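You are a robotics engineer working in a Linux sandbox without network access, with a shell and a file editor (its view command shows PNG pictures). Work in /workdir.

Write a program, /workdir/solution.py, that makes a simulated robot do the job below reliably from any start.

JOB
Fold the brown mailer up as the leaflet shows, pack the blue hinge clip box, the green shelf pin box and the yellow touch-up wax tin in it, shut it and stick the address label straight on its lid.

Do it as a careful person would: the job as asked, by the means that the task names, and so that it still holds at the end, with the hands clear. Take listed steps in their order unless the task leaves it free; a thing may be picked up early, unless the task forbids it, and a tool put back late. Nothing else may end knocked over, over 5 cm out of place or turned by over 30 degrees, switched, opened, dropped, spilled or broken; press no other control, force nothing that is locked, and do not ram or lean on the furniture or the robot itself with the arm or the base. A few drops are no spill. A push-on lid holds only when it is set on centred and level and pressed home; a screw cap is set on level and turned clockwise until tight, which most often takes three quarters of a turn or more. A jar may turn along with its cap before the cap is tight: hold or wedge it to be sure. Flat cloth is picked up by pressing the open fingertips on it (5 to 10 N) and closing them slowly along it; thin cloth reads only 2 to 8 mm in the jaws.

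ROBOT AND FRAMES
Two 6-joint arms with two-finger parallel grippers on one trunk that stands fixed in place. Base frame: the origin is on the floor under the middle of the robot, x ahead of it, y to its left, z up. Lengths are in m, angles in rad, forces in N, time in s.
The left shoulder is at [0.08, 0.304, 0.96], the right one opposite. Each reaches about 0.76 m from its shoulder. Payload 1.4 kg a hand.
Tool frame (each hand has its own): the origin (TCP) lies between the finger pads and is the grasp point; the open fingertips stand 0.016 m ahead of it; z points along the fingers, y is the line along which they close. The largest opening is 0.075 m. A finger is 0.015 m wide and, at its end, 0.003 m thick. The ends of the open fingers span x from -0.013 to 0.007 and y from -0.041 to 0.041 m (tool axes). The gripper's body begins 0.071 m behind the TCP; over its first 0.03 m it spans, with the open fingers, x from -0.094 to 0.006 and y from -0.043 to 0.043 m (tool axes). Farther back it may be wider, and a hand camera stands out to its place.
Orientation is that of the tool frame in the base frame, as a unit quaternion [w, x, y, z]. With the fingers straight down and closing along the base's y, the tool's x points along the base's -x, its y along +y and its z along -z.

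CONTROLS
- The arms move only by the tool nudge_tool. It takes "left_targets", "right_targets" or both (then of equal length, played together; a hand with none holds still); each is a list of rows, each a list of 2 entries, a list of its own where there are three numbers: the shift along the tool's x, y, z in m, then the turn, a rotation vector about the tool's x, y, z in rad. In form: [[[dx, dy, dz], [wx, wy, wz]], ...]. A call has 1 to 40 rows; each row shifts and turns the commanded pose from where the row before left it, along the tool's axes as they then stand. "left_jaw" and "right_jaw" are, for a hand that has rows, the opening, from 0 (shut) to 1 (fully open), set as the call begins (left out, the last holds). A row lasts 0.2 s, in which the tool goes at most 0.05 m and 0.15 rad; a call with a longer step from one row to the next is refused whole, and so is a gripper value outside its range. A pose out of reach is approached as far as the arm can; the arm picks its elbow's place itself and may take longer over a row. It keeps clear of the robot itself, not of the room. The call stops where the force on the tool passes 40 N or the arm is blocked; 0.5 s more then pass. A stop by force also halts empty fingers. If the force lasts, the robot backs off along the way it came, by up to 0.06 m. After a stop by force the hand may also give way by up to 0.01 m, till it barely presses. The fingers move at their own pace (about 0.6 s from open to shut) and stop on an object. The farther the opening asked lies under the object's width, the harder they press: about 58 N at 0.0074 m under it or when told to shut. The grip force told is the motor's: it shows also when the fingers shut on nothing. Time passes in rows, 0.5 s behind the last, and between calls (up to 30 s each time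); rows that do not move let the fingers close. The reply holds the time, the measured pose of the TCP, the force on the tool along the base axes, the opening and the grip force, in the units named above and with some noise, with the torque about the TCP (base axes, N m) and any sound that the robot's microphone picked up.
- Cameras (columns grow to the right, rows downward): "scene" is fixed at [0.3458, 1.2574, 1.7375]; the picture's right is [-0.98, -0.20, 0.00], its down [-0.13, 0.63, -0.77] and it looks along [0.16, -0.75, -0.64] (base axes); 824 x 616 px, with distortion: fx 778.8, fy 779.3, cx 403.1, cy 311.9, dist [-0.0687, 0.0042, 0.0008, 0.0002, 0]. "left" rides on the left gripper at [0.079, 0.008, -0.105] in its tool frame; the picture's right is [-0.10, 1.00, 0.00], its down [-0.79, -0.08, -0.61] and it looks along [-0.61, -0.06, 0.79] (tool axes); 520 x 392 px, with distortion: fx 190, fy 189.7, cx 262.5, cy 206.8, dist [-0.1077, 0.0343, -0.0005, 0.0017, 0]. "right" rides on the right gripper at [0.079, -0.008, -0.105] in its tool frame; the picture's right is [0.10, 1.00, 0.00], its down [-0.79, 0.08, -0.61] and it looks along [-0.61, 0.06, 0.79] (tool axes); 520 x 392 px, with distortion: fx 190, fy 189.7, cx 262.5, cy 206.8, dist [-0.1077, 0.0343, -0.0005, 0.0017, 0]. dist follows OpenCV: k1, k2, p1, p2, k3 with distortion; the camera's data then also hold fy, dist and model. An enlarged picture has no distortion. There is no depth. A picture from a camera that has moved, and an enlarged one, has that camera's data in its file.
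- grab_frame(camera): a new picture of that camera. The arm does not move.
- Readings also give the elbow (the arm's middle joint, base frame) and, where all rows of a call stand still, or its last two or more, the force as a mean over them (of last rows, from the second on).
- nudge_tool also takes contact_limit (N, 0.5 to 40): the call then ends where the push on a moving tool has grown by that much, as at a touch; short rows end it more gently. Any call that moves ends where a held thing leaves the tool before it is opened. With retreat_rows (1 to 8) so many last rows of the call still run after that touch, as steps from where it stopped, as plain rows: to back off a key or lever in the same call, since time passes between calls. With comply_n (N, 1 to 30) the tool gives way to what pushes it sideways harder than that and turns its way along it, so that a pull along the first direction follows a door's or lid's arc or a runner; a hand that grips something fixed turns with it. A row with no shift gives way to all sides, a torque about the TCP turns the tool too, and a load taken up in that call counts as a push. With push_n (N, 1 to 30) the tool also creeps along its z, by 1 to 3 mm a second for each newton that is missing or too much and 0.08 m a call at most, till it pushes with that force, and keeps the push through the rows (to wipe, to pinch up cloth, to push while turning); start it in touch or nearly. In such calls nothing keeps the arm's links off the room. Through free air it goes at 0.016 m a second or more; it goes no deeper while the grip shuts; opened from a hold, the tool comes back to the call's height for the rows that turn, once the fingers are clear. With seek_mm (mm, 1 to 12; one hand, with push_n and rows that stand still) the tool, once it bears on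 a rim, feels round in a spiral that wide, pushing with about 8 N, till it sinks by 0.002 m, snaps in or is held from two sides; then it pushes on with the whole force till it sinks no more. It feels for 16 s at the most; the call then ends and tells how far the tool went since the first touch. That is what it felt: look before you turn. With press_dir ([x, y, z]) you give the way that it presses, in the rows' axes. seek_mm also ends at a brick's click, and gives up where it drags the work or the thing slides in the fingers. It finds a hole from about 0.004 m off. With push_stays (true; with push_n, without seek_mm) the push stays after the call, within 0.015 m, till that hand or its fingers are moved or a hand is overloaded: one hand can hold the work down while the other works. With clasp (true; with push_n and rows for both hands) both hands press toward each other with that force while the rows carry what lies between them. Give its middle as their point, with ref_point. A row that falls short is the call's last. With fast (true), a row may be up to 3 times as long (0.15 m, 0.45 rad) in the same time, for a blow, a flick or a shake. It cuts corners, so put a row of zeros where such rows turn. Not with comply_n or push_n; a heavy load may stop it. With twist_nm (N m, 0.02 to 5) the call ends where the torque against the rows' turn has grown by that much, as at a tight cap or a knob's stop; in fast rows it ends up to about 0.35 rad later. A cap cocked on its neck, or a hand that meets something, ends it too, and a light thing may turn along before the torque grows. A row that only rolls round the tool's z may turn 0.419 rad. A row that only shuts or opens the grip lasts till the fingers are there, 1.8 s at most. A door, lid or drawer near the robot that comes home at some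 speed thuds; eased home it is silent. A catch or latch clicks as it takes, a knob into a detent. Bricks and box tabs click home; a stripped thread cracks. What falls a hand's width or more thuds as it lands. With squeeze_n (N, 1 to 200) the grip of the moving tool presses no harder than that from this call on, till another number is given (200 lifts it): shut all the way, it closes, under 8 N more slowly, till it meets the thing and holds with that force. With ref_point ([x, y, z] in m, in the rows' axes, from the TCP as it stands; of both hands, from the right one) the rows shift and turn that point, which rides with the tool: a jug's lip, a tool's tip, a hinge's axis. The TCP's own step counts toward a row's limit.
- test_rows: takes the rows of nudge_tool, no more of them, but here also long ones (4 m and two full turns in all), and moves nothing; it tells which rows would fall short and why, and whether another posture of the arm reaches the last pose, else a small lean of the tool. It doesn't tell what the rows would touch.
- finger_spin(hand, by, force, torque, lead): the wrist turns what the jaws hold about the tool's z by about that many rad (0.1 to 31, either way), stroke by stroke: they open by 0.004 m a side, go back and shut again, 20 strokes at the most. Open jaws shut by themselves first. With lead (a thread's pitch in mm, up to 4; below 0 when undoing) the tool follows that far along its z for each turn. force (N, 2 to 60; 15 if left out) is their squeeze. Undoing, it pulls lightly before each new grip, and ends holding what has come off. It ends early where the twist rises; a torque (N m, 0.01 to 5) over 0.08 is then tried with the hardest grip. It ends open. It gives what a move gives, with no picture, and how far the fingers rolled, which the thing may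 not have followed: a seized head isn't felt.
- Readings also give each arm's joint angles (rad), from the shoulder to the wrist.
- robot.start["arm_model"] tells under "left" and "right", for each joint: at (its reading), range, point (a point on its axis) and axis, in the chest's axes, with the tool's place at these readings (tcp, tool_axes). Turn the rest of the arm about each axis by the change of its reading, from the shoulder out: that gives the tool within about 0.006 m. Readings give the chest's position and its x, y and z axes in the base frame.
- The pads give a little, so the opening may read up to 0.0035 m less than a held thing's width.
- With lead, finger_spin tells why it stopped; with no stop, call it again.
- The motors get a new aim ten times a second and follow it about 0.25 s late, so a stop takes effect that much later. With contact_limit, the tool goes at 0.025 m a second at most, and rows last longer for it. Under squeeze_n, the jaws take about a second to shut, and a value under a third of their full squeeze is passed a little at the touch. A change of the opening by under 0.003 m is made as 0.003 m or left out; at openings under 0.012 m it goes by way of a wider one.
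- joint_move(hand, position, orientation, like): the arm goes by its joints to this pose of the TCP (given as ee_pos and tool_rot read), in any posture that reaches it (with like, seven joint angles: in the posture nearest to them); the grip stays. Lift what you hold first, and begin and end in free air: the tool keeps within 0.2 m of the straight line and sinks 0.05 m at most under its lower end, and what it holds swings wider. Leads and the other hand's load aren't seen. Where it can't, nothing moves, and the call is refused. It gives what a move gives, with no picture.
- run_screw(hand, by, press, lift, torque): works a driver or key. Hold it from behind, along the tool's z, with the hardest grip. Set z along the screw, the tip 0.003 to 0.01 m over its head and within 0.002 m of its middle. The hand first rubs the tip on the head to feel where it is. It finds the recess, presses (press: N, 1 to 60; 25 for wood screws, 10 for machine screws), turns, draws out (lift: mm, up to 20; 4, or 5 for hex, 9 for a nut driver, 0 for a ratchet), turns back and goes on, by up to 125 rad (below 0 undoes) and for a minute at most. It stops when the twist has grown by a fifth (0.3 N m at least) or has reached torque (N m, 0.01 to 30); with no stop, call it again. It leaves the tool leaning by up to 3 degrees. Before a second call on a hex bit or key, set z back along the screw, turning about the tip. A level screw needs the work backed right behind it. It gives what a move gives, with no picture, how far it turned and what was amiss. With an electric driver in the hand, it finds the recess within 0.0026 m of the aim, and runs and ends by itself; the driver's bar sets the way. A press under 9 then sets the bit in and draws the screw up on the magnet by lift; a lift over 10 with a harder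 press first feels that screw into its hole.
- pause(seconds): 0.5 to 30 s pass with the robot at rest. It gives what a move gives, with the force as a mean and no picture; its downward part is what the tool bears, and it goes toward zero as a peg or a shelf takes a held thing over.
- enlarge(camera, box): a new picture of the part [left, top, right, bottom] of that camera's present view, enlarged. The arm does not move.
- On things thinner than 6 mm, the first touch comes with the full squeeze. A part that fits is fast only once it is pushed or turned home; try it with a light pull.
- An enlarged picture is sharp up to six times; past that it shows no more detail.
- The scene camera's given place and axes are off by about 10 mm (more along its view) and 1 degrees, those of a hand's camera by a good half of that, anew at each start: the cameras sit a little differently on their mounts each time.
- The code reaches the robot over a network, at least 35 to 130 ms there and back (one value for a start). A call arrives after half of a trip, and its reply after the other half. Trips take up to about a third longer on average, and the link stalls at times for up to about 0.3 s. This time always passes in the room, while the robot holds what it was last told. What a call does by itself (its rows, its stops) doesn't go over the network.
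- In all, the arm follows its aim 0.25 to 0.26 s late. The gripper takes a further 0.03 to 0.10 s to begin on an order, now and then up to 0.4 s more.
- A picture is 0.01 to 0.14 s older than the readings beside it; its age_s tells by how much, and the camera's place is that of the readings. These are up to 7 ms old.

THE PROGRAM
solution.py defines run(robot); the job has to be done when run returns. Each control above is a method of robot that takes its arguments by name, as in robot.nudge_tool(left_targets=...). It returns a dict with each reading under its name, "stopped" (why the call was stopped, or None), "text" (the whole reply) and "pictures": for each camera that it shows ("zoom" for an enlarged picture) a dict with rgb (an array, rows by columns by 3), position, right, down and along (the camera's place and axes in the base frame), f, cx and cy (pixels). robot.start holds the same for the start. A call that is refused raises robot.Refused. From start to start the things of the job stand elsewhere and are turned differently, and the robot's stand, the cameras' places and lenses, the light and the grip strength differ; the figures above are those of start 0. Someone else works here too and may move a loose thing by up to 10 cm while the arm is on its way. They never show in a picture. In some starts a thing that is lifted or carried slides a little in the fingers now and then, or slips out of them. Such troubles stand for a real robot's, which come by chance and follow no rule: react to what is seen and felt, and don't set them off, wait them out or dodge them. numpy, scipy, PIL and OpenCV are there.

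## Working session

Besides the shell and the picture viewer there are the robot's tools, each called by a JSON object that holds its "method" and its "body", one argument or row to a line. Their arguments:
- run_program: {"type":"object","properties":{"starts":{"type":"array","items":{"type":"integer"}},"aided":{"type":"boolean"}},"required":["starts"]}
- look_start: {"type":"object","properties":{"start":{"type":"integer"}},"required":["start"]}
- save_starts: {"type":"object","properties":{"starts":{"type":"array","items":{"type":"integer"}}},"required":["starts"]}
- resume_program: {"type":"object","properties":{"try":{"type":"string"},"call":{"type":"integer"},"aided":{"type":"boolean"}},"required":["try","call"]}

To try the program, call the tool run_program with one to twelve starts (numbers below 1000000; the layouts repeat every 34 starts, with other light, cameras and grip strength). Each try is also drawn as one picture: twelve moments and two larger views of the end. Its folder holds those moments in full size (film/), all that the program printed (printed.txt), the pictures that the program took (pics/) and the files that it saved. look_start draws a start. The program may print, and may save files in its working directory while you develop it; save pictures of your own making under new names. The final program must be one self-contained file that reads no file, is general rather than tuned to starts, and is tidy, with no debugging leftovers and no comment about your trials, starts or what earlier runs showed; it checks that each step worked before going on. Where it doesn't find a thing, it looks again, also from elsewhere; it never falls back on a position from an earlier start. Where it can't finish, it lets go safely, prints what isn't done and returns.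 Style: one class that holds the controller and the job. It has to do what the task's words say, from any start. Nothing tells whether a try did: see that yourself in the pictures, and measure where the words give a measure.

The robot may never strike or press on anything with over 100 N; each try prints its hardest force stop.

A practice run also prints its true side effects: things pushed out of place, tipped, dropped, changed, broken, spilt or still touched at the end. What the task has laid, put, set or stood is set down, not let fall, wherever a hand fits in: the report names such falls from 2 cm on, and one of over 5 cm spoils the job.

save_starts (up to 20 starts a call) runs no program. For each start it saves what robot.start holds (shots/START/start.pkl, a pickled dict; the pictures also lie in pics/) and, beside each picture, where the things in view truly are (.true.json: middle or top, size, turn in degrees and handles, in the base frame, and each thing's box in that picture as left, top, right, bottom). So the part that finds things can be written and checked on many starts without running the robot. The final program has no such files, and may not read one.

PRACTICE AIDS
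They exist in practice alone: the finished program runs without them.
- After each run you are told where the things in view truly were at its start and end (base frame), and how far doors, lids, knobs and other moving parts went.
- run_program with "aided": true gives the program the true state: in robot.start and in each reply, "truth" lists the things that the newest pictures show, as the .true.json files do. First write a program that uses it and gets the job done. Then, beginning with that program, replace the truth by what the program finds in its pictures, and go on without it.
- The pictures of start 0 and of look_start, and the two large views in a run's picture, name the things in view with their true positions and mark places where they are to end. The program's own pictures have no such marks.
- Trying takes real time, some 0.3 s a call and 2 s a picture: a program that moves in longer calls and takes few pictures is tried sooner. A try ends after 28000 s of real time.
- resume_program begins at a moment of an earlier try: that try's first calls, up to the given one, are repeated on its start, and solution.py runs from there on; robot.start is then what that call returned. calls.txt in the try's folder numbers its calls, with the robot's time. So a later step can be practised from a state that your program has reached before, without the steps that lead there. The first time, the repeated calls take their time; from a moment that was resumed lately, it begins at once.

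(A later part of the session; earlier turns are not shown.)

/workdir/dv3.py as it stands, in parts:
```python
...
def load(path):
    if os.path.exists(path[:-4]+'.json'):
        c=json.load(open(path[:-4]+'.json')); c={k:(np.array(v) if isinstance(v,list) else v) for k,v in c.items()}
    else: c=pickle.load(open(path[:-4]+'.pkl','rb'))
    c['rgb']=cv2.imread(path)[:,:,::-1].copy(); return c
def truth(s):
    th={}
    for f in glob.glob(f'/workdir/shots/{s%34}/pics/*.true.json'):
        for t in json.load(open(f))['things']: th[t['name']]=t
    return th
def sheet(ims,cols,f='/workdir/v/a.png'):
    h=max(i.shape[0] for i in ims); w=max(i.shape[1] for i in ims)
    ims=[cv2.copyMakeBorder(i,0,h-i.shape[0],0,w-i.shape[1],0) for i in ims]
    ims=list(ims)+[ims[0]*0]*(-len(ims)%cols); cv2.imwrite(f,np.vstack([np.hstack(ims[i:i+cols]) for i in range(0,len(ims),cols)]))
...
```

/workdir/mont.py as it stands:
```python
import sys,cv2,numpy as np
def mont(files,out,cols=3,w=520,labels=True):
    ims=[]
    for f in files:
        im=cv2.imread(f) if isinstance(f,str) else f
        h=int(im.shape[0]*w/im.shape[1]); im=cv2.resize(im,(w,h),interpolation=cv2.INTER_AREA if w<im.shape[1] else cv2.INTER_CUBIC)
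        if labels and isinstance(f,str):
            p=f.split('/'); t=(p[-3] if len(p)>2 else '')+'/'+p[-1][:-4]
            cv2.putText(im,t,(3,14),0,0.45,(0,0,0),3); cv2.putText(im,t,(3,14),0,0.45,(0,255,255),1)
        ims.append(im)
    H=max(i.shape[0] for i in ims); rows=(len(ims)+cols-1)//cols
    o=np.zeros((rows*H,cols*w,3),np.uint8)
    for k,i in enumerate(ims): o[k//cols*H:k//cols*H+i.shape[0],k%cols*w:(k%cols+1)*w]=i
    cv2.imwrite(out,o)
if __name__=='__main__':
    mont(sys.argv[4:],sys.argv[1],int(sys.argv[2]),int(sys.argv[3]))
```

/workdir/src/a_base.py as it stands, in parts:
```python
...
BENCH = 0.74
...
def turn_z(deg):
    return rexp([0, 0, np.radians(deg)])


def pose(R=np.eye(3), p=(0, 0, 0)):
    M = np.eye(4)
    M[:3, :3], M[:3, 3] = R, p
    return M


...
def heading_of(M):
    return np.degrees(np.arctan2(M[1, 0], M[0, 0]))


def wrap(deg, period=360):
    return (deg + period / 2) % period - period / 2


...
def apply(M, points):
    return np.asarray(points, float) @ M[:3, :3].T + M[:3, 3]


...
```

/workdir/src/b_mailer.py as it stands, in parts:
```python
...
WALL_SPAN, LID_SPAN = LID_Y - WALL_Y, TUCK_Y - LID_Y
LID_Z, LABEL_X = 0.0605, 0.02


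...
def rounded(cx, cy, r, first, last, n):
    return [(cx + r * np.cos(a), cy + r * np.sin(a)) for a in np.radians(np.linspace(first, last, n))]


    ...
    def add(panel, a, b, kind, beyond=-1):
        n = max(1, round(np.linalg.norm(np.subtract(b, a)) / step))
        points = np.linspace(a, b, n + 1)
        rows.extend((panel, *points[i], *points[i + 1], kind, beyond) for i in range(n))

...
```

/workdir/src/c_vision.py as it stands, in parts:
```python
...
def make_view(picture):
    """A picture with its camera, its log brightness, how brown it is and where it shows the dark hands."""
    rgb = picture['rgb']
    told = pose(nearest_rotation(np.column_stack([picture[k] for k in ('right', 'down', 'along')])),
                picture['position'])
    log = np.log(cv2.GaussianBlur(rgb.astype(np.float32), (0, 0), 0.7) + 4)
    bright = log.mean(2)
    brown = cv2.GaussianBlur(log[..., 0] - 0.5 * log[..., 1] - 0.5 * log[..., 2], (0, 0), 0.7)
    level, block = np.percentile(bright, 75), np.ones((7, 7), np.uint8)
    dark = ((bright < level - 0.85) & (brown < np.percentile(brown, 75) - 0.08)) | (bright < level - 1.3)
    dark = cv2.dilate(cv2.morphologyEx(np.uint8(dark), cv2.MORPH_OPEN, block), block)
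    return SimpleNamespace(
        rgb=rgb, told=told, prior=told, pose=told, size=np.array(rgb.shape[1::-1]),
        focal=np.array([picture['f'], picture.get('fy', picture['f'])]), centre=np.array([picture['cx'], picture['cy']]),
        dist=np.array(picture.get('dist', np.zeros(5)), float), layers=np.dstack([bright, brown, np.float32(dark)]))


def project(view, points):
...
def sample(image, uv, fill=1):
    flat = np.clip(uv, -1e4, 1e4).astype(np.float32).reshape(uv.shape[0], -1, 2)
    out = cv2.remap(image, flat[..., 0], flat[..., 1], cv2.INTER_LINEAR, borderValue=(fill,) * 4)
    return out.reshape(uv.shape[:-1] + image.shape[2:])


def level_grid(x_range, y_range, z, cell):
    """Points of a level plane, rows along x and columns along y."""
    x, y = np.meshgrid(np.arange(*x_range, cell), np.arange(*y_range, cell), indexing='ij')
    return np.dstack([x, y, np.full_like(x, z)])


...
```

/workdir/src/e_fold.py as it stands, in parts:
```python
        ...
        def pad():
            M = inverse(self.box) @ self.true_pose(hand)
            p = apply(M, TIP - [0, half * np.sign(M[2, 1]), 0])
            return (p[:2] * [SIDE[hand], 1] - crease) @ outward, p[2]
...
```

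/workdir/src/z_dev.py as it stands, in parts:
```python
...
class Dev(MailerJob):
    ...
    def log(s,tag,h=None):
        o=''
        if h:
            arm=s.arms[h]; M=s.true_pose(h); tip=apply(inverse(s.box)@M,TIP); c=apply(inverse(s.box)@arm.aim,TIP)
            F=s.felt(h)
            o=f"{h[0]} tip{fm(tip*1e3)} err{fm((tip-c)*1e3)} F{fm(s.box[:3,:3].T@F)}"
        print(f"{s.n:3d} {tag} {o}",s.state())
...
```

{"method": "resume_program", "body": {
  "try": "073_start32",
  "call": 433,
  "aided": true
}}

```text
start 32: the program ran to its end; ended at 856 s after 31 calls; force stops 0; side effects: none; picture: runs/074_start32/film.png
truly, at the start (base frame, m): brown mailer middle [0.418, -0.009, 0.741], turned -96.0 degrees; blue hinge clip box middle [0.505, 0.387, 0.749], turned 174.0 degrees; brown mailer inside top [0.422, -0.01, 0.743], turned -96.0 degrees; green shelf pin box middle [0.487, 0.286, 0.748], turned 15.0 degrees; yellow touch-up wax tin middle [0.572, 0.26, 0.748], turned -102.0 degrees; address label middle [0.525, -0.321, 0.815], turned -111.0 degrees; brown mailer left front ear middle [0.347, 0.118, 0.741], turned to -0.0 degrees (shut 90.0, open 0.0); brown mailer left inner wall middle [0.438, 0.183, 0.741], turned to 0.0 degrees (shut 90.0, open 0.0); brown mailer left wall top middle [0.434, 0.151, 0.741], turned to 0.0 degrees (shut 90.0, open 0.0); brown mailer right inner wall middle [0.399, -0.202, 0.741], turned to 0.0 degrees (shut 90.0, open 0.0); brown mailer left outer wall middle [0.431, 0.118, 0.741], turned to -0.0 degrees (shut 90.0, open 0.0); label feeder middle [0.565, -0.336, 0.777], turned -111.0 degrees; brown mailer right wall top middle [0.403, -0.17, 0.741], turned to 0.0 degrees (shut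 90.0, open 0.0); brown mailer right front ear middle [0.323, -0.12, 0.741], turned to -0.0 degrees (shut 90.0, open 0.0); brown mailer front wall middle [0.334, -0.001, 0.741], turned to 0.0 degrees (shut 90.0, open 0.0); brown mailer left back ear middle [0.513, 0.101, 0.741], turned to 0.0 degrees (shut 90.0, open 0.0)
truly, at the end (base frame, m): blue hinge clip box middle [0.505, 0.387, 0.749], turned 174.0 degrees; green shelf pin box middle [0.448, 0.25, 0.748], turned -6.0 degrees; yellow touch-up wax tin middle [0.572, 0.26, 0.748], turned -102.0 degrees; address label middle [0.405, 0.035, 0.8], turned -88.0 degrees; brown mailer left wall top middle [0.399, 0.156, 0.801], turned to 79.7 degrees (shut 90.0, open 0.0); brown mailer right wall top middle [0.407, -0.034, 0.801], turned to 80.2 degrees (shut 90.0, open 0.0); brown mailer left lid wing middle [0.4, 0.148, 0.777], turned to 89.1 degrees (shut 90.0, open 0.0); brown mailer right lid wing middle [0.408, -0.025, 0.777], turned to 93.0 degrees (shut 90.0, open 0.0); brown mailer left outer wall middle [0.399, 0.159, 0.771], turned to 89.6 degrees (shut 90.0, open 0.0); brown mailer left inner wall middle [0.399, 0.152, 0.773], turned to 99.5 degrees (shut 90.0, open 0.0); brown mailer right outer wall middle [0.408, -0.038, 0.771], turned to 89.6 degrees (shut 90.0, open 0.0); brown mailer right inner wall middle [0.407, -0.031, 0.773], turned to 99.0 degrees (shut 90.0, open 0.0); brown mailer lid middle [0.404, 0.061, 0.798], turned to 91.3 degrees (shut 90.0, open 0.0); brown mailer front wall middle [0.347, 0.058, 0.771], turned to 89.2 degrees (shut 90.0, open 0.0); brown mailer tuck flap middle [0.35, 0.058, 0.77], turned to 88.3 degrees (shut 90.0, open 0.0); brown mailer back wall middle [0.458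, 0.063, 0.771], turned to 91.2 degrees (shut 90.0, open 0.0)
truly, parts that move: brown mailer left front ear turns from 90 (shut) to 0 (open) degrees: -0 at the start, -0 to -0 on the way, -0 at the end; brown mailer left inner wall turns from 90 (shut) to 0 (open) degrees: 0 at the start, 0 to 99.5 on the way, 99.5 at the end; brown mailer left wall top turns from 90 (shut) to 0 (open) degrees: 0 at the start, 0 to 79.7 on the way, 79.7 at the end; brown mailer right inner wall turns from 90 (shut) to 0 (open) degrees: 0 at the start, 0 to 99 on the way, 99 at the end; brown mailer left outer wall turns from 90 (shut) to 0 (open) degrees: -0 at the start, -0 to 89.6 on the way, 89.6 at the end; brown mailer right wall top turns from 90 (shut) to 0 (open) degrees: 0 at the start, 0 to 80.2 on the way, 80.2 at the end; brown mailer right front ear turns from 90 (shut) to 0 (open) degrees: -0 at the start, -0 to 89.5 on the way, 89.5 at the end; brown mailer front wall turns from 90 (shut) to 0 (open) degrees: 0 at the start, 0 to 89.4 on the way, 89.2 at the end
438 above label [24 9 100] yaw0 tilt45 [71 128] l[-119 25 138] r[25 -8 122]  dbox[-4 1 1]
440 touch label [25 12 87] yaw0 tilt39 [62 112] l[-119 25 138] r[26 -8 107]  dbox[-4 1 1]
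442 laid label [26 3 68] yaw-1 tilt2 [59 77] l[-119 25 138] r[25 -25 72]  dbox[-4 1 1]
445 held label [26 5 68] yaw-1 tilt2 [59 77] l[33 24 65] r[25 -23 72]  dbox[-4 -1 1]
447 open label [26 2 65] yaw-1 tilt2 [59 70] l[32 24 65] r[25 -24 70]  dbox[-4 -1 1]
449 off label [26 2 61] yaw-1 tilt2 [59 62] l[32 24 65] r[24 -66 98]  dbox[-4 -1 1]
452 x label [26 2 61] yaw-1 tilt2 [59 62] l[31 22 89] r[136 -32 159]  dbox[-4 -1 1]
456 dabbed label [26 2 60] yaw-1 tilt2 [58 62] l[26 -32 69] r[136 -32 159]  dbox[-4 -1 1]
460 dabbed label [26 1 60] yaw-1 tilt2 [58 62] l[29 31 71] r[136 -32 159]  dbox[-4 -1 1]
464 end label [26 1 60] yaw-1 tilt2 [58 62] l[-122 -21 159] r[136 -32 159]  dbox[-4 -1 1]
```

```bash
cd /workdir && R=runs/074_start32; python3 mont.py v/a.png 4 440 $(ls $R/p4*.png)
```

```text
(no output)
```

View /workdir/v/a.png

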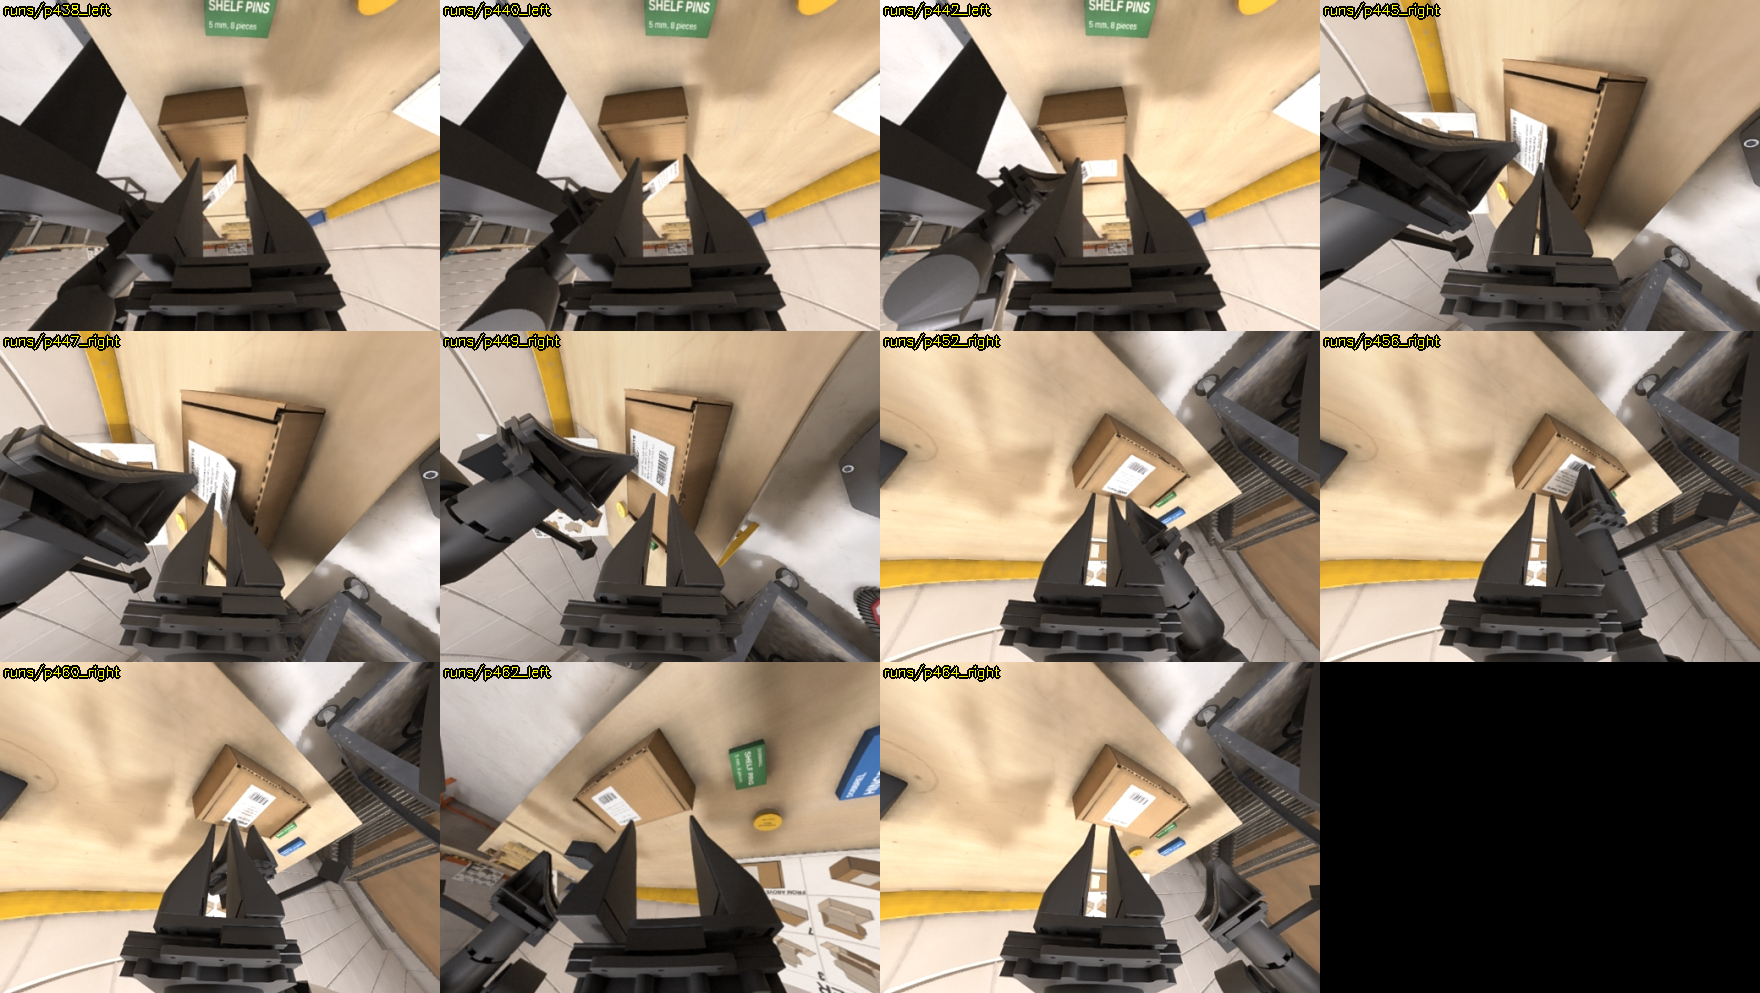

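```bash
cd /workdir
cat lay.py | head -40; python3 - <<'E'
exec(open('/workdir/dv3.py').read())
names=set()
for s in range(34):
    th=truth(s); names|={n for n in th if 'mailer' not in n}
    g=lambda n:(f"{th[n]['centre'][0]:.2f},{th[n]['centre'][1]:.2f},{th[n]['yaw']:4.0f}" if n in th else '-')
    print(s,*[g(n) for n in('brown mailer','label feeder','blue hinge clip box','green shelf pin box','yellow touch-up wax tin','leaflet')],sep=' | ')
print(names)
E
```

```text
from dv import *
exec(open('geo.py').read())
import sys
tiles=[]
for s in range(34):
    c=load(f'shots/{s}/pics/000_scene.png'); res=0.0045
    im=rect(c,[0,0,0.74],[0,-1,0],[1,0,0],(-0.65,0.55),(0.1,1.0),res,grid=0)
    px=lambda P:np.int32(np.round(np.c_[(-P[:,1]+0.65)/res,(1.0-P[:,0])/res]))
    B=T(rz(-np.pi/2),[0.42,0,0.74])
    for n,p in PANELS.items(): cv2.polylines(im,[px(ap(B,[(x,y,0) for x,y in p[3]]))],True,(255,0,0),1)
    cv2.putText(im,str(s),(2,14),0,0.55,(0,0,255),2); tiles.append(im)
tiles+= [tiles[0]*0]*2
cv2.imwrite('v/a.png',np.vstack([np.hstack(tiles[i:i+6]) for i in range(0,36,6)]))
0 | 0.45,0.12, -80 | 0.46,-0.19, -62 | 0.44,0.57, -50 | 0.56,0.53,-115 | 0.67,0.44,   1 | -
1 | 0.35,0.12, -93 | - | 0.42,0.51,-102 | 0.34,0.41, 164 | 0.48,0.36,  93 | -
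2 | 0.44,0.03,-105 | 0.51,-0.21, -59 | 0.38,0.50, -57 | 0.31,0.26,  71 | 0.38,0.38,-171 | -
3 | 0.42,0.00,-120 | 0.39,-0.29, -70 | 0.46,0.30, -30 | 0.32,0.22,  -6 | 0.62,0.41,-108 | -
4 | 0.46,0.03,-124 | 0.51,-0.38,-104 | 0.39,0.35, -17 | 0.56,0.41,   2 | 0.68,0.24,  37 | -
5 | 0.49,-0.03, -89 | - | 0.53,0.28,  75 | 0.56,0.42,   2 | 0.68,0.25, -14 | -
6 | 0.45,0.09,-118 | 0.40,-0.27,-123 | 0.45,0.47, -12 | 0.65,0.36,-144 | 0.46,0.38, 112 | -
7 | 0.38,0.15,-106 | 0.44,-0.22, -56 | 0.47,0.44,  83 | 0.56,0.32,-125 | 0.43,0.55, 126 | -
8 | 0.43,0.03, -84 | - | 0.50,0.41,-137 | 0.58,0.30,-100 | 0.68,0.33,-100 | -
9 | 0.45,0.06,  44 | 0.55,-0.16,-121 | 0.35,0.42, -25 | 0.51,0.31, -73 | 0.39,0.59, -90 | -
10 | 0.47,0.07,  32 | - | 0.42,0.52, 111 | 0.58,0.29,  16 | 0.54,0.43,-160 | -
11 | 0.44,0.12,-107 | 0.52,-0.22, -92 | 0.62,0.36, 111 | 0.46,0.45, -31 | 0.61,0.50, 168 | -
12 | 0.42,0.02,-101 | - | 0.48,0.28,   0 | 0.59,0.29, -86 | 0.31,0.27,  59 | -
13 | 0.47,0.02,-135 | - | 0.54,0.34,-139 | 0.37,0.23, -25 | 0.53,0.24, -60 | -
14 | 0.45,0.12, -95 | - | 0.43,0.55, 131 | 0.54,0.38, -59 | 0.69,0.38, 156 | -
15 | 0.39,0.14, -76 | - | 0.56,0.49, -32 | 0.29,0.54,-123 | 0.59,0.39, 146 | -
16 | 0.33,0.02, -93 | - | 0.36,0.39,-153 | 0.55,0.27, -73 | 0.50,0.38, 161 | -
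17 | 0.37,0.10,-131 | - | 0.25,0.30, -79 | 0.29,0.49, 118 | 0.49,0.36, -60 | -
18 | 0.45,0.11, -80 | - | 0.53,0.44,  72 | 0.64,0.38,  76 | 0.68,0.48, -63 | -
19 | 0.40,0.12,-117 | 0.37,-0.22,-128 | 0.39,0.52,  51 | 0.40,0.39, 127 | 0.55,0.48,  42 | -
20 | 0.34,0.08, -58 | - | 0.39,0.40,-162 | 0.24,0.41, 133 | 0.53,0.40,  16 | -
21 | 0.32,-0.02,-124 | - | 0.30,0.43,  74 | 0.47,0.33, -39 | 0.34,0.21,  45 | -
22 | 0.44,0.11, -75 | 0.41,-0.22,-114 | 0.46,0.46, -98 | 0.57,0.35,-172 | 0.52,0.57,  34 | -
23 | 0.42,0.09,-120 | 0.49,-0.25,-106 | 0.40,0.36,-144 | 0.49,0.49, 171 | 0.64,0.32,   7 | -
24 | 0.44,0.01, -82 | - | 0.38,0.28,-169 | 0.47,0.40, -51 | 0.59,0.24,-149 | -
25 | 0.41,0.00, -70 | 0.57,-0.28, -99 | 0.38,0.34,-170 | 0.62,0.36,  20 | 0.50,0.25, -27 | -
26 | 0.46,0.19,-105 | - | 0.48,0.46,  78 | 0.63,0.35,-111 | 0.57,0.48,  36 | -
27 | 0.38,-0.01,-115 | - | 0.26,0.38,-150 | 0.41,0.40, 162 | 0.30,0.26, -42 | -
28 | 0.40,-0.05,-101 | - | 0.35,0.28,   5 | 0.55,0.37, -63 | 0.52,0.21,  33 | -
29 | 0.47,0.02, -99 | - | 0.43,0.36,-170 | 0.65,0.29, 142 | 0.53,0.38, 103 | -
30 | 0.38,0.01, -91 | 0.41,-0.34,-106 | 0.62,0.30,-120 | 0.42,0.42, -22 | 0.52,0.32,-141 | -
31 | 0.48,0.14, -88 | 0.52,-0.24, -56 | 0.43,0.47, 103 | 0.54,0.51,-175 | 0.66,0.35,  97 | -
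32 | 0.42,-0.01, -96 | 0.56,-0.34,-111 | 0.51,0.39, 174 | 0.49,0.29,  15 | 0.57,0.26,-102 | -
33 | 0.41,0.16, -57 | 0.51,-0.15, -63 | 0.42,0.44, -67 | 0.37,0.54, -11 | 0.53,0.50, 133 | -
{'address label', 'blue hinge clip box', 'label feeder', 'green shelf pin box', 'yellow touch-up wax tin'}
```

```bash
cd /workdir && python3 - <<'E'
exec(open('/workdir/dv3.py').read())
tiles=[]
for s in range(34):
    g=level_grid((0.1,0.95),(-0.7,0.95),BENCH,0.0052)
    im=None
    for cam in ('scene','right','left'):
        c=load(f'shots/{s}/pics/000_{cam}.png'); v=make_view(c); uv=project(v,g); a=sample(c['rgb'],uv,0); d=sample(v.layers,uv)[...,2]
        ok=(d<0.1)&(((g-v.pose[:3,3])@v.pose[:3,2])>0.05)
        if im is None: im=a.copy(); have=ok
        else:
            put=ok&~have; im[put]=a[put]; have=have|ok
    im=np.ascontiguousarray(im[::-1,::-1,::-1])
    for x in (0.3,): r=int((0.95-x)/0.0052); im[r,::4]=(0,0,255)
    for y in (0,0.6): cc=int((0.95-y)/0.0052); im[::4,cc]=(0,0,255)
    cv2.putText(im,str(s),(2,14),0,0.55,(0,0,255),2); tiles.append(im)
sheet(tiles,6)
E
```

```text
(no output)
```

View /workdir/v/a.png

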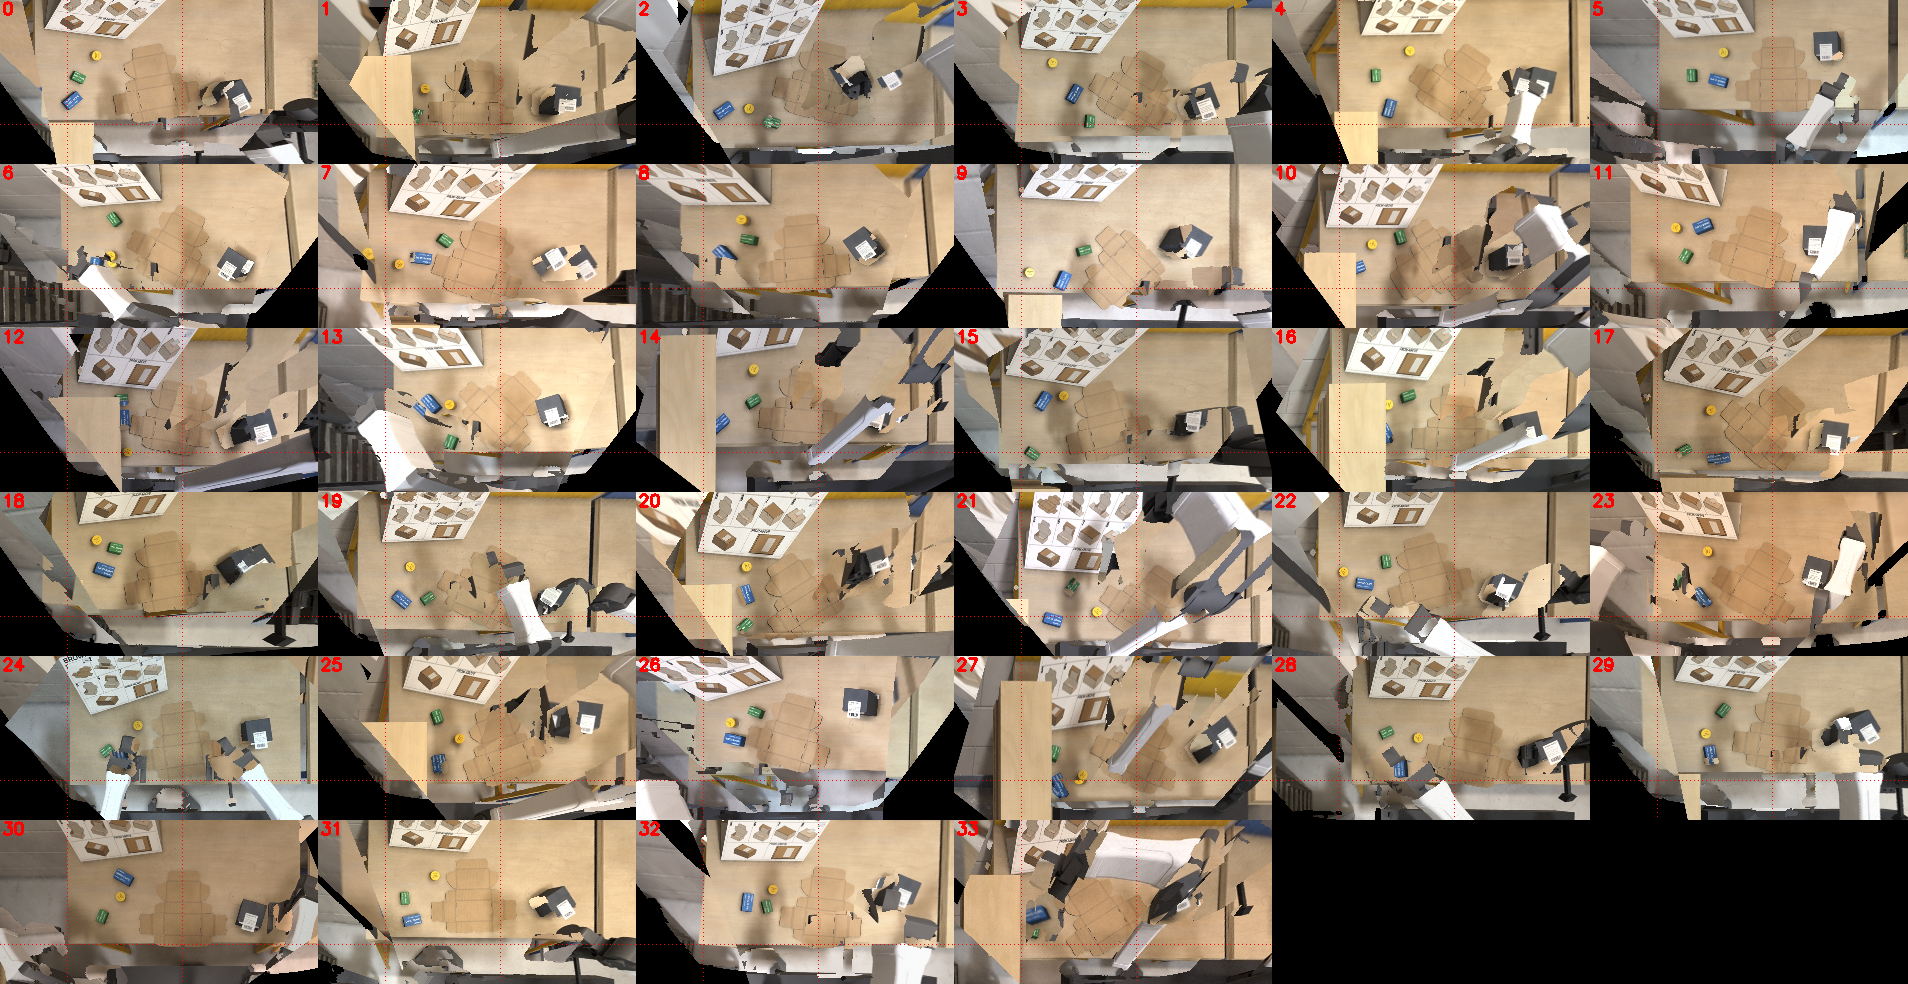

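```bash
cd /workdir && python3 - <<'E'
exec(open('/workdir/dv3.py').read())
S={}
for s in range(34):
  for cam in ('scene','left','right'):
    c=load(f'shots/{s}/pics/000_{cam}.png'); log=np.log(cv2.GaussianBlur(c['rgb'].astype(np.float32),(0,0),0.7)+4); v=make_view(c)
    for t in json.load(open(f'shots/{s}/pics/000_{cam}.true.json'))['things']:
        b=[k for k in t if 'box' in k]
        if t['name'] not in('blue hinge clip box','green shelf pin box','yellow touch-up wax tin','address label','brown mailer','label feeder') or not b: continue
        l,tp,r,bt=t[b[0]]; w,h=r-l,bt-tp; p=log[int(tp+h*.3):int(bt-h*.3)+1,int(l+w*.3):int(r-w*.3)+1].reshape(-1,3)
        if len(p)<9: continue
        u=p[:,0]-p[:,1]; vv=p[:,1]-p[:,2]; k=np.argsort(np.hypot(u,vv))[int(len(u)*.7)]
        S.setdefault(t['name'],[]).append((u[k],vv[k],p[k].mean()))
    g=level_grid((0.45,0.7),(-0.5,-0.05),BENCH,0.01); a=sample(log,project(v,g),0).reshape(-1,3); a=a[a.mean(1)>4.3]
    if len(a)>300: S.setdefault('bench',[]).append((np.median(a[:,0]-a[:,1]),np.median(a[:,1]-a[:,2]),np.median(a.mean(1))))
for n,a in S.items(): print(n,len(a),*[np.percentile(np.array(a)[:,i],[2,15,50,85,98]).round(2) for i in range(3)])
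E
ls runs/028*/ | head -40 | tr '\n' ' '; ls -d runs/02* runs/01*| tr '\n' ' '
```

```text
brown mailer 102 [0.1  0.16 0.19 0.23 0.25] [0.19 0.25 0.28 0.34 0.36] [4.59 4.85 5.01 5.18 5.3 ]
blue hinge clip box 93 [-0.46 -0.42 -0.35 -0.29  0.11] [-0.45 -0.4  -0.35 -0.29  0.03] [3.89 4.27 4.61 4.86 4.99]
green shelf pin box 87 [-0.52 -0.47 -0.41 -0.35 -0.28] [0.32 0.37 0.42 0.46 0.52] [3.68 4.31 4.52 4.69 4.86]
yellow touch-up wax tin 89 [0.06 0.13 0.2  0.26 0.28] [0.61 0.89 1.01 1.15 1.26] [4.55 4.72 4.92 5.09 5.21]
address label 83 [-0.05  0.    0.02  0.06  0.11] [-0.01  0.    0.03  0.07  0.11] [3.49 5.08 5.42 5.53 5.55]
label feeder 47 [-0.06 -0.01  0.03  0.08  0.13] [-0.11 -0.04  0.03  0.07  0.15] [3.64 3.89 4.44 4.9  5.44]
bench 102 [0.06 0.1  0.14 0.17 0.21] [0.11 0.16 0.21 0.26 0.28] [4.92 4.97 5.13 5.28 5.36]
calls.txt ck_cal.pkl ck_slid.pkl ck_under.pkl film film.png p004_left.pkl p004_left.png p005_right.pkl p005_right.png p007_left.pkl p007_left.png p008_right.pkl p008_right.png p010_left.pkl p010_left.png p011_right.pkl p011_right.png p013_left.pkl p013_left.png p014_right.pkl p014_right.png p016_left.pkl p016_left.png p017_right.pkl p017_right.png p019_left.pkl p019_left.png p020_right.pkl p020_right.png p022_left.pkl p022_left.png p023_right.pkl p023_right.png p027_left.pkl p027_left.png p028_right.pkl p028_right.png p037_scene.pkl p037_scene.png runs/010_start32 runs/011_start32 runs/012_start32 runs/013_start32 runs/014_start32 runs/015_start32 runs/016_start32 runs/017_start32 runs/018_start32 runs/019_start32 runs/020_start32 runs/021_start32 runs/022_start32 runs/023_start32 runs/024_start32 runs/025_start0 runs/025_start23 runs/025_start30 runs/026_start24 runs/026_start28 runs/026_start32 runs/027_start32 runs/028_start32 runs/029_start32 
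```

```bash
cd /workdir && python3 - <<'E'
s=open('src/c_vision.py').read()
s=s.replace("""dist=np.array(picture.get('dist', np.zeros(5)), float), layers=np.dstack([bright, brown, np.float32(dark)]))""",
"""dist=np.array(picture.get('dist', np.zeros(5)), float), layers=np.dstack([bright, brown, np.float32(dark)]),
        red=log[..., 0] - log[..., 1], green=log[..., 1] - log[..., 2])""")
s=s.replace('"""A picture with its camera, its log brightness, how brown it is and where it shows the dark hands."""','"""A picture with its camera, its log brightness and colours, and where it shows the dark hands."""')
s=s.rstrip('\n')+'''


def climb(score, start, steps, rounds):
    """A pattern search for the highest score, with steps that are halved in each round."""
    x, best = np.array(start, float), score(start)
    for scale in 0.5 ** np.arange(rounds):
        for _ in range(12):
            tried = [x + way * scale * step for step in np.diag(steps) for way in (1, -1)]
            scores = [score(t) for t in tried]
            if max(scores) <= best:
                break
            x, best = tried[int(np.argmax(scores))], max(scores)
    return x, best


def along_outline(corners, step):
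    """Evenly spread points on the convex outline of plane points, and the outward normals there."""
    a = cv2.convexHull(np.float32(corners))[:, 0]
    d = np.roll(a, -1, 0) - a
    length = np.linalg.norm(d, axis=1)
    ends = np.cumsum(length)
    at = (np.arange(step) + 0.5) / step * ends[-1]
    k = np.searchsorted(ends, at)
    way = d[k] / length[k, None]
    return a[k] + way * (at - ends[k] + length[k])[:, None], way[:, ::-1] * [1, -1]


def colour_share(view, colour):
    """From 0 to 1, how much each pixel has of an item's colour."""
    r, g = view.red, view.green
    value = {'blue': np.minimum(-r - g, -2 * r), 'green': np.minimum(-2 * r, g - r),
             'yellow': np.minimum(g - 1.5 * r, g + 2 * r - 0.3)}[colour]
    return np.clip((value - 0.12) / 0.4, 0, 1)


def locate_item(view, item, near=None, floor=BENCH):
    """Where the item's outline lies best on its colour: its pose, the score and its size in pixels."""
    share = colour_share(view, item.colour)
    layer = np.dstack([share, view.layers[..., 2] * (share < 0.2)])
    span = ((0.1, 0.8), (-0.45, 0.8)) if near is None else [(c - 0.13, c + 0.13) for c in near[:2]]
    grid = level_grid(*span, floor + 0.8 * item.size[2], 0.004)
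    seen = sample(share, project(view, grid), 0) * ((grid - view.pose[:3, 3]) @ view.pose[:3, 2] > 0.03)
    blobs = cv2.GaussianBlur(np.float32(seen), (0, 0), 4) - 0.8 * cv2.GaussianBlur(np.float32(seen), (0, 0), 12)

    def placed(x):
        return pose(turn_z(x[2]), [x[0], x[1], floor])

    def contrast(x, reach):
        points, normals = along_outline(project(view, apply(placed(x), item.corners)), 72)
        across = sample(layer, points[:, None] + normals[:, None] * reach * np.array([-1, -0.4, 0.4, 1])[:, None])
        clear = across[..., 1].max(1) < 0.3
        return ((across[..., 0] @ [0.5, 0.5, -0.5, -0.5]) * clear).sum() / (clear.sum() + 0.35 * (~clear).sum())

    found = SimpleNamespace(pose=None, score=0, pixels=0)
    for _ in range(3):
        i, j = np.unravel_index(blobs.argmax(), blobs.shape)
        if blobs[i, j] < 0.08:
            break
        blobs[max(i - 12, 0):i + 13, max(j - 12, 0):j + 13] = 0
        pixels = item.size[1] * view.focal[0] / np.linalg.norm(grid[i, j] - view.pose[:3, 3])
        x, _ = max((climb(lambda x: contrast(x, pixels / 5), [*grid[i, j, :2], heading], (0.006, 0.006, 12), 2)
                    for heading in ((0,) if item.round else (0, 45, 90, 135))), key=lambda result: result[1])
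        x, score = climb(lambda x: contrast(x, max(3, pixels / 12)), x, (0.002, 0.002, 4), 4)
        if score > found.score:
            found = SimpleNamespace(pose=placed(x), score=score, pixels=pixels)
    return found


def locate_label(view, z=FEEDER[2] + BENCH):
    """Where the bright label lies on the feeder's dark top: its pose, the score and its size in pixels."""
    cell, bright = 0.004, view.layers[..., 0]
    grid = level_grid((0.15, 0.85), (-0.6, 0.1), z, cell)
    plan = sample(bright, project(view, grid), float(np.median(bright)))
    plan[(grid - view.pose[:3, 3]) @ view.pose[:3, 2] < 0.03] = np.median(bright)

    def mean_over(heading, x, y, width, depth):
        spots = level_grid((x - width / 2, x + width / 2), (y - depth / 2, y + depth / 2), 0, cell).reshape(-1, 3)
        stamp = np.zeros((41, 41), np.float32)
        np.add.at(stamp, tuple(np.round(spots @ turn_z(heading)[:2].T / cell + 20).astype(int).T), 1 / len(spots))
        return cv2.filter2D(plan, -1, stamp)

    headings = np.arange(-180, 180, 10)
    scores = np.array([np.min([mean_over(h, x, y, 0.022, 0.03) for x in (-0.012, 0.012) for y in (-0.018, 0.018)], 0)
                       - np.max([mean_over(h, *part) for part in ((-0.045, 0.018, 0.016, 0.05), (0.045, 0.018, 0.016, 0.05),
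                                                                  (0, 0.06, 0.07, 0.024))], 0) for h in headings])
    k, i, j = np.unravel_index(scores.argmax(), scores.shape)
    points, normals = along_outline([(sx * LABEL[0] / 2, sy * LABEL[1] / 2) for sx in (-1, 1) for sy in (-1, 1)], 140)
    on_top = points[:, 1] > -0.006
    pixels = LABEL[0] * view.focal[0] / np.linalg.norm(grid[i, j] - view.pose[:3, 3])

    def placed(x):
        return pose(turn_z(x[2]), [x[0], x[1], z])

    def contrast(x, reach):
        across = points[on_top, None] + normals[on_top, None] * reach * np.array([-1, -0.4, 0.4, 1])[:, None]
        levels = sample(bright, project(view, apply(placed(x), np.pad(across, ((0, 0), (0, 0), (0, 1))))))
        return (np.exp(levels - 5.5) @ [0.5, 0.5, -0.5, -0.5]).mean()

    x, _ = climb(lambda x: contrast(x, 0.008), [*grid[i, j, :2], headings[k]], (0.003, 0.003, 4), 2)
    x, score = climb(lambda x: contrast(x, max(0.003, 2 * LABEL[0] / pixels)), x, (0.001, 0.001, 2), 4)
    return SimpleNamespace(pose=placed(x), score=min(score, scores.max()), pixels=pixels)


def bench_map(views, box):
    """For each cell of PLAN, whether one of the views shows the bench's wood or card there."""
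    near = np.linalg.norm(PLAN - box[:3, 3] - [0.1, 0, 0], axis=2) < 0.35
    wood = np.zeros(near.shape, bool)
    for view in views:
        uv = project(view, PLAN)
        clear = (sample(view.layers, uv)[..., 2] < 0.05) & ((PLAN - view.pose[:3, 3]) @ view.pose[:3, 2] > 0.03)
        warmth = sample(view.red + view.green, uv)
        if (clear & near).sum() > 200:
            wood |= clear & (warmth > np.median(warmth[clear & near]) - 0.17)
    return wood


PLAN = level_grid((0.1, 0.85), (-0.55, 0.8), BENCH, 0.01)


'''
open('src/c_vision.py','w').write(s)
s=open('src/b_mailer.py').read()
s=s.replace("LID_Z, LABEL_X = 0.0605, 0.02\n","")
s=s.rstrip('\n')+'''


# ---------------------------------------------------------------- the other things

LABEL, FEEDER = (0.06, 0.08), (0.12, 0.118, 0.075)
FEEDER_BEHIND, LID_Z, LABEL_X = 0.043, 0.0605, 0.02


def flat_item(name, size, is_round=False):
    """An item whose frame lies under its middle, with x along its length."""
    half = np.array(size[:2]) / 2
    rim = rounded(0, 0, half[0], 0, 340, 18) if is_round else [half * (a, b) for a in (-1, 1) for b in (-1, 1)]
    return SimpleNamespace(name=name, colour=name.split()[0], size=size, round=is_round, radius=np.linalg.norm(rim[0]),
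                           corners=np.array([(*p, z) for p in rim for z in (0, size[2])]))


ITEMS = (flat_item('blue hinge clip box', (0.09, 0.052, 0.018)), flat_item('green shelf pin box', (0.064, 0.044, 0.016)),
         flat_item('yellow touch-up wax tin', (0.048, 0.048, 0.016), True))


'''
open('src/b_mailer.py','w').write(s)
E
cat > t3.py <<'E'
exec(open('/workdir/dv3.py').read())
from multiprocessing import Pool
def one(s):
    th=truth(s); o=[]
    for cam in ('scene','left','right'):
        v=make_view(load(f'shots/{s}/pics/000_{cam}.png'))
        for it in ITEMS:
            t0=time.time(); f=locate_item(v,it); t=th[it.name]
            if f.pose is not None: o.append((s,cam,it.colour,f.score,f.pixels,np.linalg.norm(f.pose[:2,3]-t['centre'][:2]),0 if it.round else wrap(heading_of(f.pose)-t['yaw'],180),time.time()-t0))
        t0=time.time(); f=locate_label(v); t=th['address label']; o.append((s,cam,'label',f.score,f.pixels,np.linalg.norm(f.pose[:2,3]-t['centre'][:2]),wrap(heading_of(f.pose)-t['yaw']),time.time()-t0))
    return o
R=sum(Pool(2).map(one,range(34)),[])
for n in('blue','green','yellow','label'):
    r=[x for x in R if x[2]==n]; good=[x for x in r if x[5]<0.06 and abs(x[6])<15]; bad=[x for x in r if x not in good]
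    print(n,len(good),'score',np.percentile([x[3] for x in good],[0,10,25,50,90]).round(2),'yaw',np.percentile([abs(x[6]) for x in good],[50,90]).round(1),'t',round(np.mean([x[7] for x in r]),2),'bad:',[(x[0],x[1][0],round(float(x[3]),2),round(float(x[5]),2),round(x[6])) for x in sorted(bad,key=lambda x:-x[3])[:5]])
E
python3 t3.py
```

```text
blue 71 score [0.3  0.43 0.51 0.62 0.84] yaw [1.5 5.5] t 0.09 bad: [(7, 'r', 0.88, 0.09, 0), (15, 'r', 0.85, 0.12, 12), (26, 'r', 0.83, 0.08, 2), (31, 'r', 0.83, 0.08, -4), (1, 'r', 0.81, 0.07, 0)]
green 72 score [0.17 0.54 0.68 0.76 0.9 ] yaw [1.  4.9] t 0.04 bad: [(31, 'r', 0.9, 0.11, 0), (0, 'r', 0.89, 0.14, 4), (33, 'r', 0.78, 0.09, -2), (7, 'r', 0.75, 0.06, 0), (6, 'r', 0.67, 0.06, 89)]
yellow 73 score [0.27 0.51 0.65 0.74 0.87] yaw [0. 0.] t 0.04 bad: [(19, 'l', 0.91, 0.07, 0), (20, 'r', 0.9, 0.1, 0), (0, 'r', 0.88, 0.16, 0), (33, 'r', 0.87, 0.1, 0), (26, 'r', 0.82, 0.1, 0)]
label 17 score [0.35 0.39 0.41 0.47 0.53] yaw [0.5 3.7] t 0.44 bad: [(6, 'r', 0.66, 0.01, -177), (19, 'r', 0.59, 0.02, -174), (8, 's', 0.57, 0.03, 180), (9, 'l', 0.44, 0.01, -174), (29, 's', 0.4, 0.23, -35)]
```

```bash
cd /workdir && cat > t4.py <<'E'
exec(open('/workdir/dv3.py').read())
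ims=[]
for s in range(0,34,2):
  for cam in('scene','right'):
    v=make_view(load(f'shots/{s}/pics/000_{cam}.png')); t=truth(s)['address label']; f=locate_label(v)
    c=np.array(t['centre']); g=level_grid((c[0]-0.12,c[0]+0.16),(c[1]-0.14,c[1]+0.14),0.815,0.0018); im=np.ascontiguousarray(sample(v.rgb,project(v,g),0)[...,::-1])
    P=apply(f.pose,[(-.03,-.04,0),(-.03,.04,0),(.03,.04,0),(.03,-.04,0)]); cv2.polylines(im,[np.int32((P[:,:2]-g[0,0,:2])[:,::-1]/0.0018)],False,(0,0,255),1)
    cv2.putText(im,f'{s}{cam[0]} {f.score:.2f}',(2,14),0,0.5,(0,0,255),1); ims.append(im)
sheet(ims,12)
E
python3 t4.py
```

```text
(no output)
```

View /workdir/v/a.png

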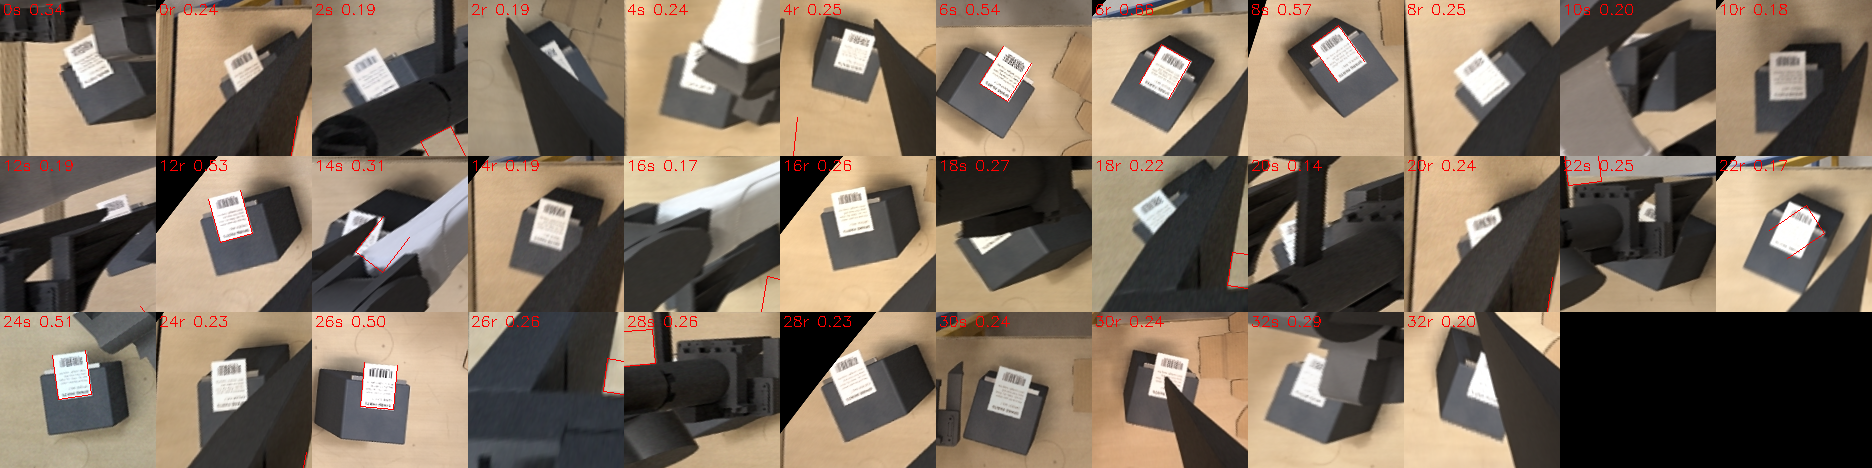

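```bash
cd /workdir && python3 - <<'E'
s=open('src/c_vision.py').read()
a=s.index("    cell, bright = 0.004, view.layers[..., 0]"); b=s.index("    k, i, j = np.unravel_index(scores.argmax(), scores.shape)\n    points, normals")
s=s[:a]+'''    cell, bright, warmth = 0.004, view.layers[..., 0], view.red + view.green
    grid = level_grid((0.15, 0.85), (-0.6, 0.1), z, cell)
    level, uv = np.percentile(bright, 75), project(view, grid)
    uv[(grid - view.pose[:3, 3]) @ view.pose[:3, 2] < 0.03] = -9
    white = np.clip(bright - level + 0.6, 0, 0.7) / 0.7 * np.clip((np.percentile(warmth, 80) - warmth - 0.05) / 0.15, 0, 1)
    white = cv2.morphologyEx(sample(np.float32(white), uv, 0), cv2.MORPH_CLOSE, np.ones((3, 3)))
    dark = sample(np.float32(np.clip((level - 0.2 - bright) / 0.45, 0, 1)), uv, 0.5)

    def least(plan, heading, spots, size):
        smooth = cv2.blur(plan, (size, size))
        shifts = np.array(spots) @ turn_z(heading)[:2, :2].T / cell
        return np.min([np.roll(smooth, -np.round(shift).astype(int), (0, 1)) for shift in shifts], 0)

    headings = np.arange(-180, 180, 6)
    inside = [(x, y) for x in (-0.018, 0.018) for y in (-0.025, 0, 0.028)]
    around = [(x, y) for x in (-0.044, 0.044) for y in (0.003, 0.03, 0.06, 0.085)] + [(0, 0.055), (0, 0.085)]
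    scores = np.array([least(white, h, inside, 5) * least(dark, h, around, 3) for h in headings])
'''+s[b:]
s=s.replace("score=min(score, scores.max()), pixels=pixels)","score=scores.max() * (score > 0.2), pixels=pixels)")
open('src/c_vision.py','w').write(s)
E
python3 t3.py | tail -1; sed -i 's/for s in range(0,34,2)/for s in range(1,34,2)/' t4.py; python3 t4.py
```

```text
label 47 score [0.17 0.52 0.73 0.81 0.95] yaw [1.2 4.8] t 0.07 bad: [(18, 's', 0.85, 0.35, 52), (15, 's', 0.81, 0.22, -85), (32, 'l', 0.68, 0.06, -4), (14, 's', 0.62, 0.04, -22), (4, 'l', 0.58, 0.09, 4)]
```

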